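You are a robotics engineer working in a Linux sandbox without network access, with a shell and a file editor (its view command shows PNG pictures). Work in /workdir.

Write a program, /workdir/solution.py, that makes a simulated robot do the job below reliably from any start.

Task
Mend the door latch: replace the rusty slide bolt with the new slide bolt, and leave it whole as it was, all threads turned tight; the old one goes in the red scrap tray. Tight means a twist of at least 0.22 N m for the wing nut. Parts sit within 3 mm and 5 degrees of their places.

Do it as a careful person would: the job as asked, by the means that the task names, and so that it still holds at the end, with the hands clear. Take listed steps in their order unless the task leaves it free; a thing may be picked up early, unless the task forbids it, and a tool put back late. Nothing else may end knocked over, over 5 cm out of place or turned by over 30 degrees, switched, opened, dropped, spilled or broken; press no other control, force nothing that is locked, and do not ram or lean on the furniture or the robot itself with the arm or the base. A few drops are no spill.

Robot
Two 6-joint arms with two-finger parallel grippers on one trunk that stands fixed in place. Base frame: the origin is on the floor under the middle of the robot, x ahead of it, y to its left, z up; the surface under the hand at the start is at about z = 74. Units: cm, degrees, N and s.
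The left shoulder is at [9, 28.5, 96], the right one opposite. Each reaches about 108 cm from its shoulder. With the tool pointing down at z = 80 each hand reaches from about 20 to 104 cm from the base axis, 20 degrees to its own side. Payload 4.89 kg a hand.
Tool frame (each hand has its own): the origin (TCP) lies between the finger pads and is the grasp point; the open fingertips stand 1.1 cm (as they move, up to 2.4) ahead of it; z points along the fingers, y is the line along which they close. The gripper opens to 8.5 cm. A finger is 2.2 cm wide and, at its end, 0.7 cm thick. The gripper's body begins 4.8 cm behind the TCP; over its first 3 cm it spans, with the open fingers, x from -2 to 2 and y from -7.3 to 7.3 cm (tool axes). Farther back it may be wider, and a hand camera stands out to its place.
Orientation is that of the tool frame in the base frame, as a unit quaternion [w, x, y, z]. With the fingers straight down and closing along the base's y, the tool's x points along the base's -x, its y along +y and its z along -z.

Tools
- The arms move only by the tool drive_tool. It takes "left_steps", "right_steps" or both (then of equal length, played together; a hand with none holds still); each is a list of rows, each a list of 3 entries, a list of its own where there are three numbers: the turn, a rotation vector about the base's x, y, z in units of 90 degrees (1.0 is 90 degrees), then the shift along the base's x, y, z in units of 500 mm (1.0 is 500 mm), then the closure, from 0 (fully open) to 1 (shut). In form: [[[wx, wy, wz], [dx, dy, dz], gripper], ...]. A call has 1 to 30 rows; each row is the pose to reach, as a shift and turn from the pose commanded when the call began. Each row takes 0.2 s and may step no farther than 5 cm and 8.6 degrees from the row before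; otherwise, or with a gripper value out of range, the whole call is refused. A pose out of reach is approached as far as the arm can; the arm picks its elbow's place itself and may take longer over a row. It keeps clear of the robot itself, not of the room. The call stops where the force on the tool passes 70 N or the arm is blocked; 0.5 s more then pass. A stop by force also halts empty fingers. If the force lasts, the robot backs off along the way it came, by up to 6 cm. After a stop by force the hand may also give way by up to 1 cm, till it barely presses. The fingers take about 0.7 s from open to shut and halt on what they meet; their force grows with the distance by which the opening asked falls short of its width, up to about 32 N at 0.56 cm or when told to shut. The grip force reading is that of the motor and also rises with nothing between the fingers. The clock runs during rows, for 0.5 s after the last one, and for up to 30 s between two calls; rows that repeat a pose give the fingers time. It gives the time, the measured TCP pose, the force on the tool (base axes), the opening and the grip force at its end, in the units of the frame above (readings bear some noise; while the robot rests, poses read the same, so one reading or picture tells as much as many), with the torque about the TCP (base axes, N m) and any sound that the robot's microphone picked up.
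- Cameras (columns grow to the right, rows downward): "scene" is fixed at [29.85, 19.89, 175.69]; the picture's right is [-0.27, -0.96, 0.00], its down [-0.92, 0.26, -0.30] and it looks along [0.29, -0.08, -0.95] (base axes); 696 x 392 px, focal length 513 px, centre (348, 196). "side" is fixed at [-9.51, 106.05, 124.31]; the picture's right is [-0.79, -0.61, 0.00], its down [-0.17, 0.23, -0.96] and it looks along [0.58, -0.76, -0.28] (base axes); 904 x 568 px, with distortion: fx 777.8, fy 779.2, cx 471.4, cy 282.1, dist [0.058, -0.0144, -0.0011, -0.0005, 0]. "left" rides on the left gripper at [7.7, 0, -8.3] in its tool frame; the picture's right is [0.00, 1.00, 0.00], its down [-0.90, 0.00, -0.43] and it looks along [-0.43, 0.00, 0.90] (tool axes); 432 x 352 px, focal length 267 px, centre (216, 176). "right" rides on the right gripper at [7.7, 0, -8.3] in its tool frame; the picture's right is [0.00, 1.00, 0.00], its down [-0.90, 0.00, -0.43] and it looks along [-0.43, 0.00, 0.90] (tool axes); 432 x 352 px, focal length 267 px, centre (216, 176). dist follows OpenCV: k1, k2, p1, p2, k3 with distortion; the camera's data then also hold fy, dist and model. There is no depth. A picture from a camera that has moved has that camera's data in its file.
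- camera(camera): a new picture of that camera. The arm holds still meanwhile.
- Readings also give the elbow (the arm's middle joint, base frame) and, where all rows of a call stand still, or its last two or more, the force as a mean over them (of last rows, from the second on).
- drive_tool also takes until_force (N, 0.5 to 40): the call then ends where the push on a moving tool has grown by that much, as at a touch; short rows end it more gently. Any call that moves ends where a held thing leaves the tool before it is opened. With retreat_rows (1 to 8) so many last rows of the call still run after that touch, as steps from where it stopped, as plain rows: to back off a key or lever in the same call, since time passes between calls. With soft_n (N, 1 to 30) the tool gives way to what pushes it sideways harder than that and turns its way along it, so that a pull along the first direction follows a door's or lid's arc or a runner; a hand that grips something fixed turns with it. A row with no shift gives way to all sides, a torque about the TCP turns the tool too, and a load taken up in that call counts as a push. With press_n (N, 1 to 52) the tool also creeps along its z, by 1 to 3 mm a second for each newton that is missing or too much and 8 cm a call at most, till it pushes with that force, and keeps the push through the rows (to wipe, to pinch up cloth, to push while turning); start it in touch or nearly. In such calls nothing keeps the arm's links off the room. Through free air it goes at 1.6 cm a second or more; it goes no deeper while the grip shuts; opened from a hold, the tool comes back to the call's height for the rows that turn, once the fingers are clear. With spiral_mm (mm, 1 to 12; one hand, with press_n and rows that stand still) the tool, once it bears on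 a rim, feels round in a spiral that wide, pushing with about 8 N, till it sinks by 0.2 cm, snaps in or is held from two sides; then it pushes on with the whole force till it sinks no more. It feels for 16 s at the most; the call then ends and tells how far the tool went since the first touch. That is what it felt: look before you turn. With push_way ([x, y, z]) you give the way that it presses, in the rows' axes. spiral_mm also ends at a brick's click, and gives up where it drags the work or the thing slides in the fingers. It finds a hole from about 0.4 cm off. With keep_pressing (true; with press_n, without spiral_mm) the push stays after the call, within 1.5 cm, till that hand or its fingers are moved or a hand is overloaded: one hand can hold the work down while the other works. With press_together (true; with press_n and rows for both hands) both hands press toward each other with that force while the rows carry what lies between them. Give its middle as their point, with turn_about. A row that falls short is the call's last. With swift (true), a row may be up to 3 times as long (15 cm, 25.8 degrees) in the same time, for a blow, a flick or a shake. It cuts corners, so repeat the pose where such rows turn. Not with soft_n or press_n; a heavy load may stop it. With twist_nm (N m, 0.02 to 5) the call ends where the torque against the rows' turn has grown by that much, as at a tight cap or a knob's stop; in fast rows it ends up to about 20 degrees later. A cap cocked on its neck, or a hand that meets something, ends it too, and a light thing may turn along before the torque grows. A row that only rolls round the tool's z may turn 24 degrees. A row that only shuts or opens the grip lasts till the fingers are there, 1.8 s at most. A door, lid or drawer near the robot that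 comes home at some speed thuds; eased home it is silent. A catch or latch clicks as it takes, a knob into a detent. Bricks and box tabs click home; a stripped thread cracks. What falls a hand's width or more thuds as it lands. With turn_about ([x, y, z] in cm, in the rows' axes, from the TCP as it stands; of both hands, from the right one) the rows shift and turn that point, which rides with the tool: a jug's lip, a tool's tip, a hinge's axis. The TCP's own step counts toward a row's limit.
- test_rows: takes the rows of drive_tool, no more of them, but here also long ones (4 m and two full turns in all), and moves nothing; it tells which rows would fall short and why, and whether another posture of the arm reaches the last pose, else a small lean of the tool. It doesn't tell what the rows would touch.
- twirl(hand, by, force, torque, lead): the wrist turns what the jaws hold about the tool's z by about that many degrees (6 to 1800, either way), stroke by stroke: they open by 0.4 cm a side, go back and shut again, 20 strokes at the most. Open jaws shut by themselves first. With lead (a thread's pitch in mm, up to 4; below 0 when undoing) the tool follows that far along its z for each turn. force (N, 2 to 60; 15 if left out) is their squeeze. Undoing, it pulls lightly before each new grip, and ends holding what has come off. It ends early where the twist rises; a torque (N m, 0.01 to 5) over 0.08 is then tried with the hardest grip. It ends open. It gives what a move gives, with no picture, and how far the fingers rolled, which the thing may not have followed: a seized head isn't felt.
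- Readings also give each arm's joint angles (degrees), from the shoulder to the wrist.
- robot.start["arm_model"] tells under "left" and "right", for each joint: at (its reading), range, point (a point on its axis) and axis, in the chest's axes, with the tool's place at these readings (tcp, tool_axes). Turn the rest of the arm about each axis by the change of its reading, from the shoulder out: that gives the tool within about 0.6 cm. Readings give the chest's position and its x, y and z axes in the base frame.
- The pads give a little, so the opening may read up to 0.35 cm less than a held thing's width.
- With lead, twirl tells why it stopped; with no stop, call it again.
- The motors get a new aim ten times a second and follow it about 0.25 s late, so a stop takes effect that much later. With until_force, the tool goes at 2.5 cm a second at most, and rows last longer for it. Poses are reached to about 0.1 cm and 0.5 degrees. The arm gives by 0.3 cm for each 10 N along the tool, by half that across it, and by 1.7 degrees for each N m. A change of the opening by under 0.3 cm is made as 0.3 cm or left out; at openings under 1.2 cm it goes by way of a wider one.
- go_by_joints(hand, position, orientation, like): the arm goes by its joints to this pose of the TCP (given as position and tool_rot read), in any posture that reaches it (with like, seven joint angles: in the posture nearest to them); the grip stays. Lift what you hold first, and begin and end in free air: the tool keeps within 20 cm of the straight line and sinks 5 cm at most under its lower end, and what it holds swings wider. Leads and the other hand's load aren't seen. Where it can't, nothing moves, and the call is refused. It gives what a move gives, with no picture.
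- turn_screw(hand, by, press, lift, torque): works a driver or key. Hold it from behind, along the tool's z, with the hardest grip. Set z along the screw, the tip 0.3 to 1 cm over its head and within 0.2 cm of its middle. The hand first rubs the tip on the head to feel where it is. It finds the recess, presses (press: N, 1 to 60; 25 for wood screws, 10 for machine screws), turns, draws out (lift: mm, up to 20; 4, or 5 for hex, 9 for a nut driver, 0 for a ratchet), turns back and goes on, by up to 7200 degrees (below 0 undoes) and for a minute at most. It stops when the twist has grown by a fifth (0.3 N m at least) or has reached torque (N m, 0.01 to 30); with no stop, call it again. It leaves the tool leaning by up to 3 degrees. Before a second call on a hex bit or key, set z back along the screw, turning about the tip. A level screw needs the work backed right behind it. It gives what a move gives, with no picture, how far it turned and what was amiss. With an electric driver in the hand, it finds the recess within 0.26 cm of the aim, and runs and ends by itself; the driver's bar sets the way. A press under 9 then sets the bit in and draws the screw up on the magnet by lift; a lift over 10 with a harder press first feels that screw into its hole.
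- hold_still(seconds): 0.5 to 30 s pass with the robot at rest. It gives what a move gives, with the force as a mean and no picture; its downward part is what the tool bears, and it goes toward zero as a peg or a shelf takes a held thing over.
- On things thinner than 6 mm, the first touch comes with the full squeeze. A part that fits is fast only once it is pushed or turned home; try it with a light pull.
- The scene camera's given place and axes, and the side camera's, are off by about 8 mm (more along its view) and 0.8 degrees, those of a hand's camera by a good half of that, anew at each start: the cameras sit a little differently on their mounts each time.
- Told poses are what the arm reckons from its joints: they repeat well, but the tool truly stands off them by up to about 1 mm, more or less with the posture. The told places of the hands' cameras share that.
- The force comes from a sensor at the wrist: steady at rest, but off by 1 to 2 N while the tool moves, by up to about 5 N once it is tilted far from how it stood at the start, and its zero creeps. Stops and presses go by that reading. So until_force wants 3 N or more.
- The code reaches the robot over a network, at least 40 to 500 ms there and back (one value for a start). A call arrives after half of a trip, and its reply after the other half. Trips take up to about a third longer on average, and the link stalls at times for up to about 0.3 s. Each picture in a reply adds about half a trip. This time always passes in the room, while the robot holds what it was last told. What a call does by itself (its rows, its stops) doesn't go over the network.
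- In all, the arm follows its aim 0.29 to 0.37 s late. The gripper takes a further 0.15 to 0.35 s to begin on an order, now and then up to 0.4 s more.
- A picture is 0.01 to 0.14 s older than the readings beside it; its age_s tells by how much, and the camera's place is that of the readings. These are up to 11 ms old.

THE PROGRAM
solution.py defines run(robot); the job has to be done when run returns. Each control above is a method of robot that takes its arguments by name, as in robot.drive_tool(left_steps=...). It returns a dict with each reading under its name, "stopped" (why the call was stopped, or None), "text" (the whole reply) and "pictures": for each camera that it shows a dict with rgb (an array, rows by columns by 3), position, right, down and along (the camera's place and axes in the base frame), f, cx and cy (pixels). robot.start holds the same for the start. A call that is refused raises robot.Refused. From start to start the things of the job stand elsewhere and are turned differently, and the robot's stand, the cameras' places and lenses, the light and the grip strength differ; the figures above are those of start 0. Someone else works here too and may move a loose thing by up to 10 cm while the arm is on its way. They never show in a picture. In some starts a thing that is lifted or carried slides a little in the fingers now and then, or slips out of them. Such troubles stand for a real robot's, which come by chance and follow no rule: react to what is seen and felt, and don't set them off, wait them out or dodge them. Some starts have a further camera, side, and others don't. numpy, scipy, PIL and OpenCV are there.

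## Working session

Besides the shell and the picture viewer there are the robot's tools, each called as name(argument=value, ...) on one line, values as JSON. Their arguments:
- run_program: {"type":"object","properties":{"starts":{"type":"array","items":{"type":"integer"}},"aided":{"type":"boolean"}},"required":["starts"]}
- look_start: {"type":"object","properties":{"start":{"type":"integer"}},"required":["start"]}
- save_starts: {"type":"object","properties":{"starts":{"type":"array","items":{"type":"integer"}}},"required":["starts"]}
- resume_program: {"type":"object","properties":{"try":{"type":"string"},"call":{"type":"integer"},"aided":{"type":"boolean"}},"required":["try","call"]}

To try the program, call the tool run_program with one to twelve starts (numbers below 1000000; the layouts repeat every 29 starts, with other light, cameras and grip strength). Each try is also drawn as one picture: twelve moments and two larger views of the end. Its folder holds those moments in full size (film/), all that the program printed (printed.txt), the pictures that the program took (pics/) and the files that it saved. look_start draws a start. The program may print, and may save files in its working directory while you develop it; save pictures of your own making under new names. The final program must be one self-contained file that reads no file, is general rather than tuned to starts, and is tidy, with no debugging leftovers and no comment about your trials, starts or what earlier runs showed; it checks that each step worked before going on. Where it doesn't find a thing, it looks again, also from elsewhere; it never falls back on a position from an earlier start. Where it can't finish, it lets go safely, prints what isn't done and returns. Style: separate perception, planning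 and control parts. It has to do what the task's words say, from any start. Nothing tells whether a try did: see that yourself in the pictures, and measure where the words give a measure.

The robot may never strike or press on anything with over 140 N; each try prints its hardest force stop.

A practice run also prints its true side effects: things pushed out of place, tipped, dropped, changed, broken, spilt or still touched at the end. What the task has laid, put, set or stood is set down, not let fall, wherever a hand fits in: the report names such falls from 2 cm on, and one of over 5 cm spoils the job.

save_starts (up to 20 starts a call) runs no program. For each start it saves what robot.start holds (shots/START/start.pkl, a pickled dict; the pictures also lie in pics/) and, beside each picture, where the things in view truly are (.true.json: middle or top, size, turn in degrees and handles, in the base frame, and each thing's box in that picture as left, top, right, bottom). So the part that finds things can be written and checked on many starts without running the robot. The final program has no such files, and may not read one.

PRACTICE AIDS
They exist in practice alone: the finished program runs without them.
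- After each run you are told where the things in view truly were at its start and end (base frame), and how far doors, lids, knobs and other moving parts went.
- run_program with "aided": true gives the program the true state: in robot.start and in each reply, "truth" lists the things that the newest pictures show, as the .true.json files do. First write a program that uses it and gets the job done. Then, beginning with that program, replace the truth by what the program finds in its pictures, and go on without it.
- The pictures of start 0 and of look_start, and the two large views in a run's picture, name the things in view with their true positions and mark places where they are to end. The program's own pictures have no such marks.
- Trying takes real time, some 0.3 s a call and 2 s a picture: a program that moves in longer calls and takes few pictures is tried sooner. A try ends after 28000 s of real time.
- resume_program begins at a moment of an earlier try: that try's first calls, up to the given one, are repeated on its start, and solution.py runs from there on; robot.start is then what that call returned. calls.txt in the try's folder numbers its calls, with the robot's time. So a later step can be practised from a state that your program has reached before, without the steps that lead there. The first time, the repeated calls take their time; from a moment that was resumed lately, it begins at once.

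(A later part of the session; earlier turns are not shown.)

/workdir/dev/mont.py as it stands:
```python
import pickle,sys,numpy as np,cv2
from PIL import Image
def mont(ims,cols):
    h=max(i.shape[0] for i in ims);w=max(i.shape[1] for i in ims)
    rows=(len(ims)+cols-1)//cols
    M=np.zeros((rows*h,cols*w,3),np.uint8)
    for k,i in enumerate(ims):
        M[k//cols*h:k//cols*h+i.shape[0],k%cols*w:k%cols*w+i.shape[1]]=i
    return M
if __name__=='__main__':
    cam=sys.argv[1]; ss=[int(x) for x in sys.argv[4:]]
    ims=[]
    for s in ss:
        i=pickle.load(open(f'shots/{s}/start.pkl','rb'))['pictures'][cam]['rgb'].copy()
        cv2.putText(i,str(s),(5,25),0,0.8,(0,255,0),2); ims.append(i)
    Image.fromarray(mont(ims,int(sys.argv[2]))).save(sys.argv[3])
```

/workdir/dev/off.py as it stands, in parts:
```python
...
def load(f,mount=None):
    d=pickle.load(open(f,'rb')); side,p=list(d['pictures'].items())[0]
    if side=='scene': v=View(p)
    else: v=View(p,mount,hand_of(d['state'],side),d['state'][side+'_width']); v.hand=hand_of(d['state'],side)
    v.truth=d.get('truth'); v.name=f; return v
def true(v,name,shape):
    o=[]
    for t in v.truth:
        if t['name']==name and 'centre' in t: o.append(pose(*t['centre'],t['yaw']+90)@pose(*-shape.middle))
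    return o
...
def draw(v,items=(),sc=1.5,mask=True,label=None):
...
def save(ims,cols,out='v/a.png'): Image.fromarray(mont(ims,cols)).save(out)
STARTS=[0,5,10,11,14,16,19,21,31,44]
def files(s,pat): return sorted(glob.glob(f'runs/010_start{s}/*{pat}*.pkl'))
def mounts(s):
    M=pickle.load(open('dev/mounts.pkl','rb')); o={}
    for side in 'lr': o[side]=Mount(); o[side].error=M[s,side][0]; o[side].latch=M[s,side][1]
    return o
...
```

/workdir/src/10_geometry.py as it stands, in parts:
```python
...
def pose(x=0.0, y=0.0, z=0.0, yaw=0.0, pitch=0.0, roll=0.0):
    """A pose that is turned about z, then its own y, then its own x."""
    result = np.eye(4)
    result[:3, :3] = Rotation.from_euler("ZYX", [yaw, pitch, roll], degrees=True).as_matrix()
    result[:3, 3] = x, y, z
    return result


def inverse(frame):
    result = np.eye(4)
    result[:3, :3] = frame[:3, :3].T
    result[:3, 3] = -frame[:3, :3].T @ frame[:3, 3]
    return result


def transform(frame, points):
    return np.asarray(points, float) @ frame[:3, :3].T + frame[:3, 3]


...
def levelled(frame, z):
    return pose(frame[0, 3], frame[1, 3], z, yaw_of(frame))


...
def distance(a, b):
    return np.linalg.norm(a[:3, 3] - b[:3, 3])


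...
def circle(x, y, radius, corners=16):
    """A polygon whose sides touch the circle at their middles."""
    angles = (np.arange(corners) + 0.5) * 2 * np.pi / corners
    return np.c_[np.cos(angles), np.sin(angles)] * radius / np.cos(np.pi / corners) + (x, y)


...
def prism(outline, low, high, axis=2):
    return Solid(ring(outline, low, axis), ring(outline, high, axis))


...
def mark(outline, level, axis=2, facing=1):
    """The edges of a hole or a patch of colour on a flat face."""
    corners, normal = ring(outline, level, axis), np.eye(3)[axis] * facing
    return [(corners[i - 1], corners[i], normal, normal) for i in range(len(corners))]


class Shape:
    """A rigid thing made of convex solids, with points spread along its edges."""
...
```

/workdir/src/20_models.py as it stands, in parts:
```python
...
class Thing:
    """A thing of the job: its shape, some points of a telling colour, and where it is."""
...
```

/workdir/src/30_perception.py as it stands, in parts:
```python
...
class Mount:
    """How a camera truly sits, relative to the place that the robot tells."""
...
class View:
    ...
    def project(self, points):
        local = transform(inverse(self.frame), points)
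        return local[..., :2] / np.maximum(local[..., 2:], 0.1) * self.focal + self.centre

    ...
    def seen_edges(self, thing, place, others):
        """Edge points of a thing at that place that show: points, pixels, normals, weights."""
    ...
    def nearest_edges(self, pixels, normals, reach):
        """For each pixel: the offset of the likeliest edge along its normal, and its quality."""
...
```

View /workdir/v/a.png

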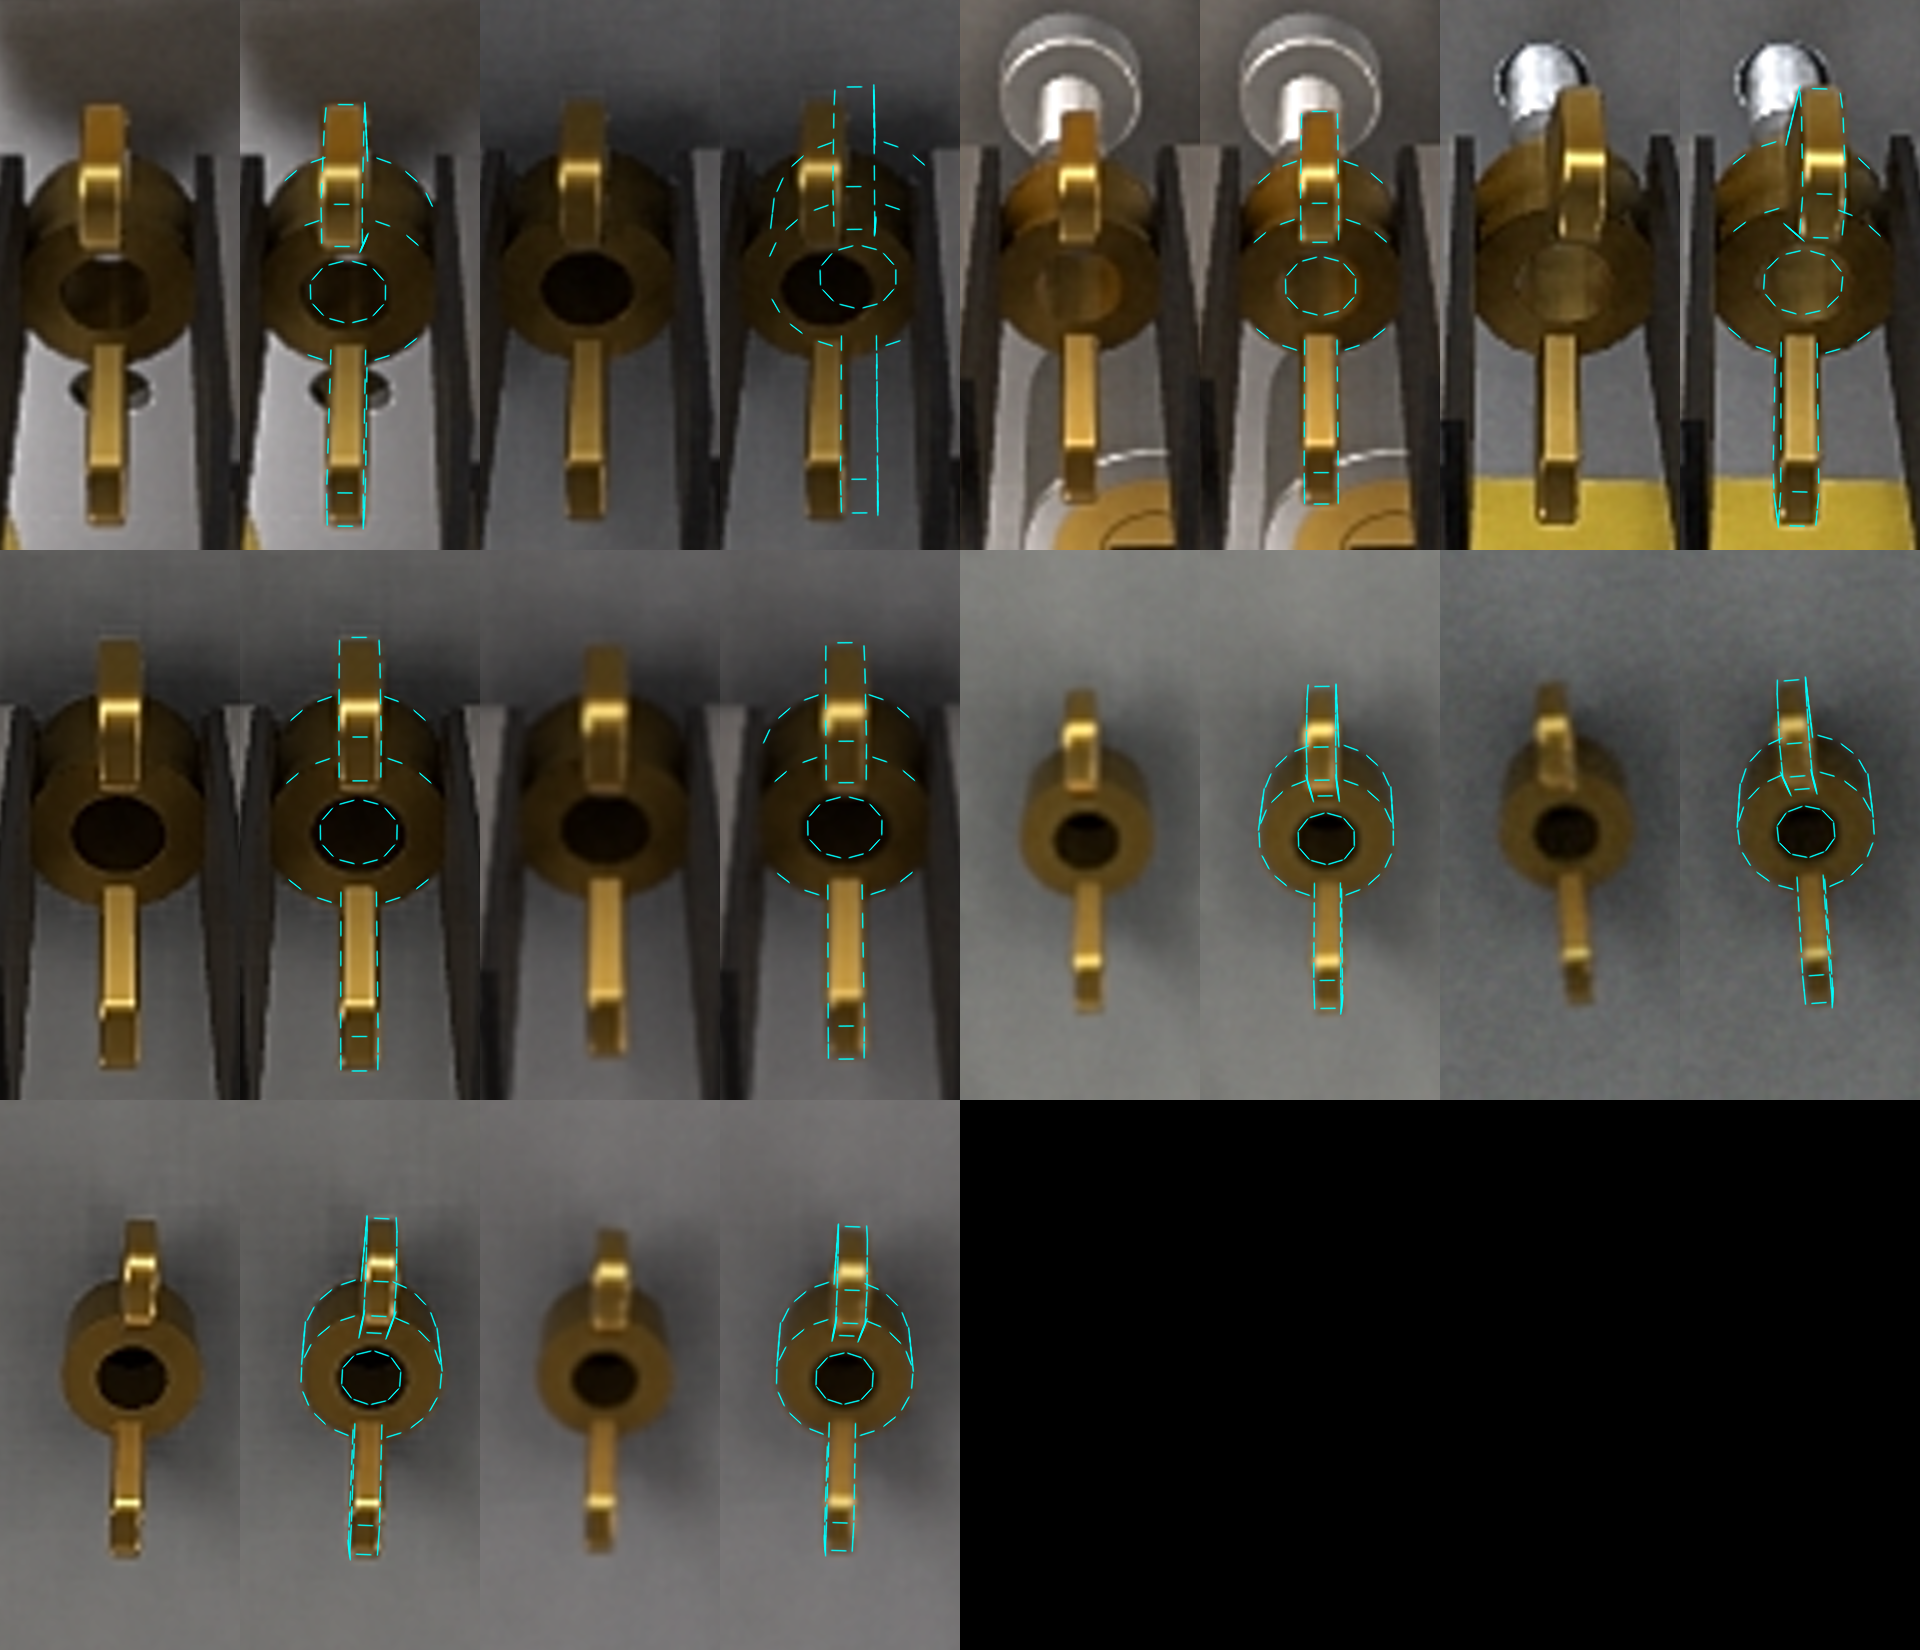

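```bash
cd /workdir; cat > /tmp/t6.py <<'E'
exec(open('dev/off.py').read())
ims=[]
for s in STARTS:
  for f in files(s,'end_[lr]')+files(s,'tight'):
    v=load(f,mounts(s)[f[-5]])
    for t in v.truth:
        if t['name']=='wing nut' and t['tilt']>40:
            c=v.project(np.array(t['centre'])).astype(int)
            if 20<c[0]<410 and 20<c[1]<300 and v.free[c[1],c[0]]:
                print(f,t['centre'],t['tilt'],t['yaw'])
                im=cv2.copyMakeBorder(v.rgb.astype(np.uint8),60,60,60,60,0)[c[1]+10:c[1]+110,c[0]+10:c[0]+110]; ims.append(cv2.resize(im,None,fx=4.7,fy=4.7,interpolation=cv2.INTER_CUBIC))
save(ims[:12],4)
E
python /tmp/t6.py
```

```text
runs/010_start0/66_end_l.pkl [62.2, 9.9, 77.6] 90 -97.0
runs/010_start0/66_end_l.pkl [73.1, 5.8, 79.1] 75 -7.0
runs/010_start0/60_tight_l.pkl [62.2, 9.9, 77.6] 90 -97.0
runs/010_start0/65_tight_l.pkl [73.1, 5.8, 79.1] 75 -7.0
runs/010_start11/65_tight_l.pkl [83.6, 1.6, 77.1] 90 -27.0
runs/010_start16/66_end_l.pkl [76.5, 1.6, 77.4] 90 -52.0
runs/010_start16/60_tight_l.pkl [76.5, 1.6, 77.4] 90 -52.0
runs/010_start16/65_tight_l.pkl [76.5, 1.6, 77.4] 90 -52.0
runs/010_start19/66_end_l.pkl [79.8, 6.5, 78.5] 90 -27.0
runs/010_start19/65_tight_l.pkl [79.8, 6.3, 78.5] 90 -28.0
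```

View /workdir/v/a.png

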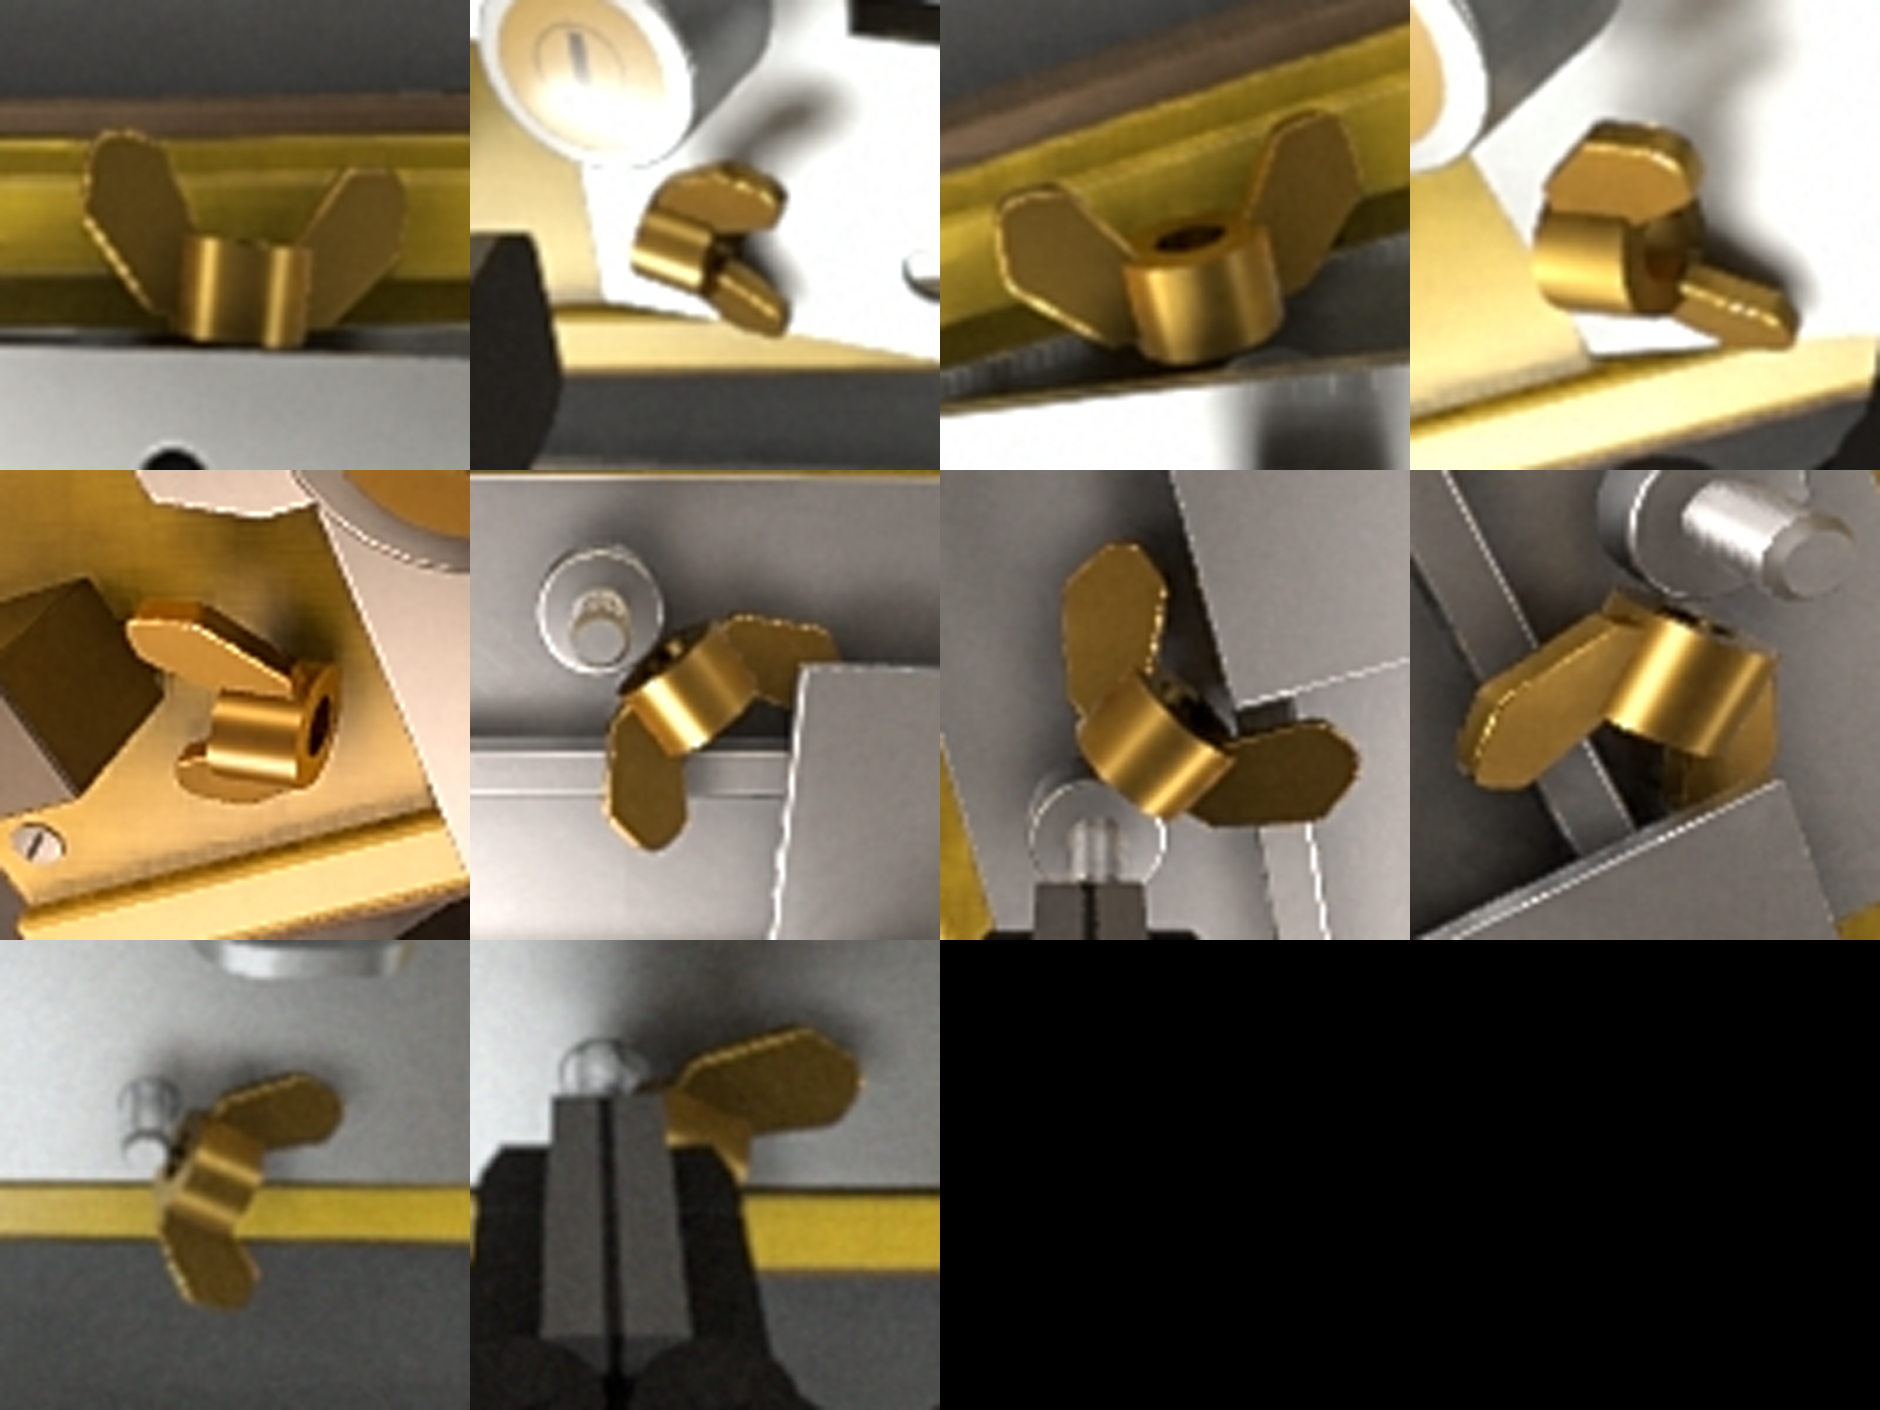

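```bash
cd /workdir; cat > dev/mfit4.py <<'E'
exec(open('dev/off.py').read())
from scipy.spatial import cKDTree
D=dict(r=.84,h=1.06,b=.41,t=.165,a0=1.0,b0=.15,a1=2.0,b1=1.15,a2=2.1,b2=1.75,a3=1.8,b3=2.2,a4=1.25,b4=2.0,a5=.62,seat=3.72)
def shape(d):
    g=lambda k:d[k]
    wing=np.array([(.6,g('b0')),(g('a0'),g('b0')),(g('a1'),g('b1')),(g('a2'),g('b2')),(g('a3'),g('b3')),(g('a4'),g('b4')),(g('a5'),1.06)])
    so=[prism(circle(0,0,g('r')),0,g('h'))]+[prism(wing*(s,1),-g('t'),g('t'),0) for s in(-1,1)]
    bore=circle(0,0,g('b'),10); return Shape(so,mark(bore,g('h'))+mark(bore,0,2,-1),.2503)
D0=dict(D); F=pickle.load(open('dev/mounts_full.pkl','rb')); G=[]
k=Kit()
for s in STARTS:
    for side in 'lr':
        M=Mount(); M.error,L=F[s,side]
        vs=[load(f,M) for f in files(s,'_cal_')+files(s,'overnut')[:1] if f[-5]==side]
        for sg in(-1,1): G.append([vs,L@pose(sg*4.4,0,3.72),1,L])
        for pat in('nutlaid','nutfind'):
            for f in files(s,pat):
                if f[-5]!=side: continue
                v=load(f,M); T=min(true(v,'wing nut',k.nuts[0].shape),key=lambda t:distance(t,v.hand))
                if abs(T[2,3]-74)<.1 and distance(T,v.hand)<8: G.append([[v],fit([v],k.nuts[0],levelled(T,74),(),FLAT,(6,4,3,2)),0,L])
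keys=list(D); n=len(keys)
for reach in (3,2,2,1.5,1.5,1.5):
    S=shape(D); S2=[shape({**D,q:D[q]+1e-5}) for q in keys]; th=Thing('n',S,'',None); tree=cKDTree(S.points)
    N=n+3*len(G); rows=[];offs=[];ws=[]
    for gi,(vs,P,on,L) in enumerate(G):
        k.cover.pose=L@pose(0,0,3.42); k.old_bolt.pose=L@pose(0,.75,2.6); k.board.pose=L
        for v in vs:
            pts,px,nr,w=v.seen_edges(th,P,[k.cover,k.old_bolt,k.board] if on else [])
            if not len(pts): continue
            idx=tree.query(transform(inverse(P),pts))[1]; off,q=v.nearest_edges(px,nr,reach)
            loc=transform(inverse(v.frame),pts); dep=loc[:,2:]; sl=np.c_[nr,-(nr*loc[:,:2]/dep).sum(1)]*v.focal/dep
            own=sl@(inverse(P)@v.frame)[:3,:3].T; lp=S.points[idx]; J=np.zeros((len(pts),N),np.float32)
            for j in range(n):
                if len(S2[j].points)==len(S.points): J[:,j]=((S2[j].points[idx]-lp)/1e-5*own).sum(1)
            J[:,n-1]=own[:,2]*on
            o=n+3*gi; J[:,o:o+2]=own[:,:2]; J[:,o+2]=np.cross(lp,own)[:,2]
            rows.append(J);offs.append(off);ws.append(w*q)
    J=np.vstack(rows);r=np.hstack(offs);w=np.hstack(ws)
    pr=np.r_[np.full(n,1/.1**2),np.hstack([[1e5,1e5,1e3] if g[2] else [1,1,10] for g in G])]
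    x0=np.zeros(N); x0[:n]=[D[q]-D0[q] for q in keys]; d=np.zeros(N)
    for it in range(4):
        t=(.25*w/(1+((r-J@d)/.6)**2)).astype(np.float32); d=np.linalg.solve(J.T@(J*t[:,None])+np.diag(pr),J.T@(t*r)-pr*x0)
    for j,q in enumerate(keys): D[q]+=d[j]
    for gi,g in enumerate(G):
        o=n+3*gi; g[1]=g[1]@pose(d[o],d[o+1],d[n-1]*g[2],np.degrees(d[o+2]))
    print(reach,len(r),np.median(np.abs((r-J@d)[w>.3])))
print({q:round(float(v),3) for q,v in D.items()})
print(np.mean([(inverse(g[3])@g[1])[:3,3]*[np.sign((inverse(g[3])@g[1])[0,3]),1,1] for g in G if g[2]],0))
th=Thing('n',shape(D),'',None); ims=[]
for g in [G[0],G[1],G[2],G[10],G[20]]:
  for v in g[0][:3]:
    c=v.project(transform(g[1],S.middle)).astype(int); sc=5
    im=draw(v,[(th,g[1])],sc=sc,mask=False); ims.append(im[max(0,(c[1]-40)*sc):(c[1]+40)*sc,max(0,c[0]-40)*sc:(c[0]+40)*sc])
save(ims[:12],4)
E
time python dev/mfit4.py
```

```text
3 16362 0.29897880801345944
2 17065 0.2803007807592068
2 17070 0.27829061145776
1.5 17075 0.27121622664548783
1.5 17105 0.27259265813974903
1.5 17105 0.27227209715086165
{'r': 0.833, 'h': 1.072, 'b': 0.402, 't': 0.161, 'a0': 1.096, 'b0': 0.17, 'a1': 2.043, 'b1': 1.195, 'a2': 2.02, 'b2': 1.753, 'a3': 1.864, 'b3': 2.118, 'a4': 1.211, 'b4': 2.075, 'a5': 0.63, 'seat': 3.712}
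[ 4.4  -0.    3.71]
real	0m5.854s
user	0m6.949s
sys	0m0.467s
```

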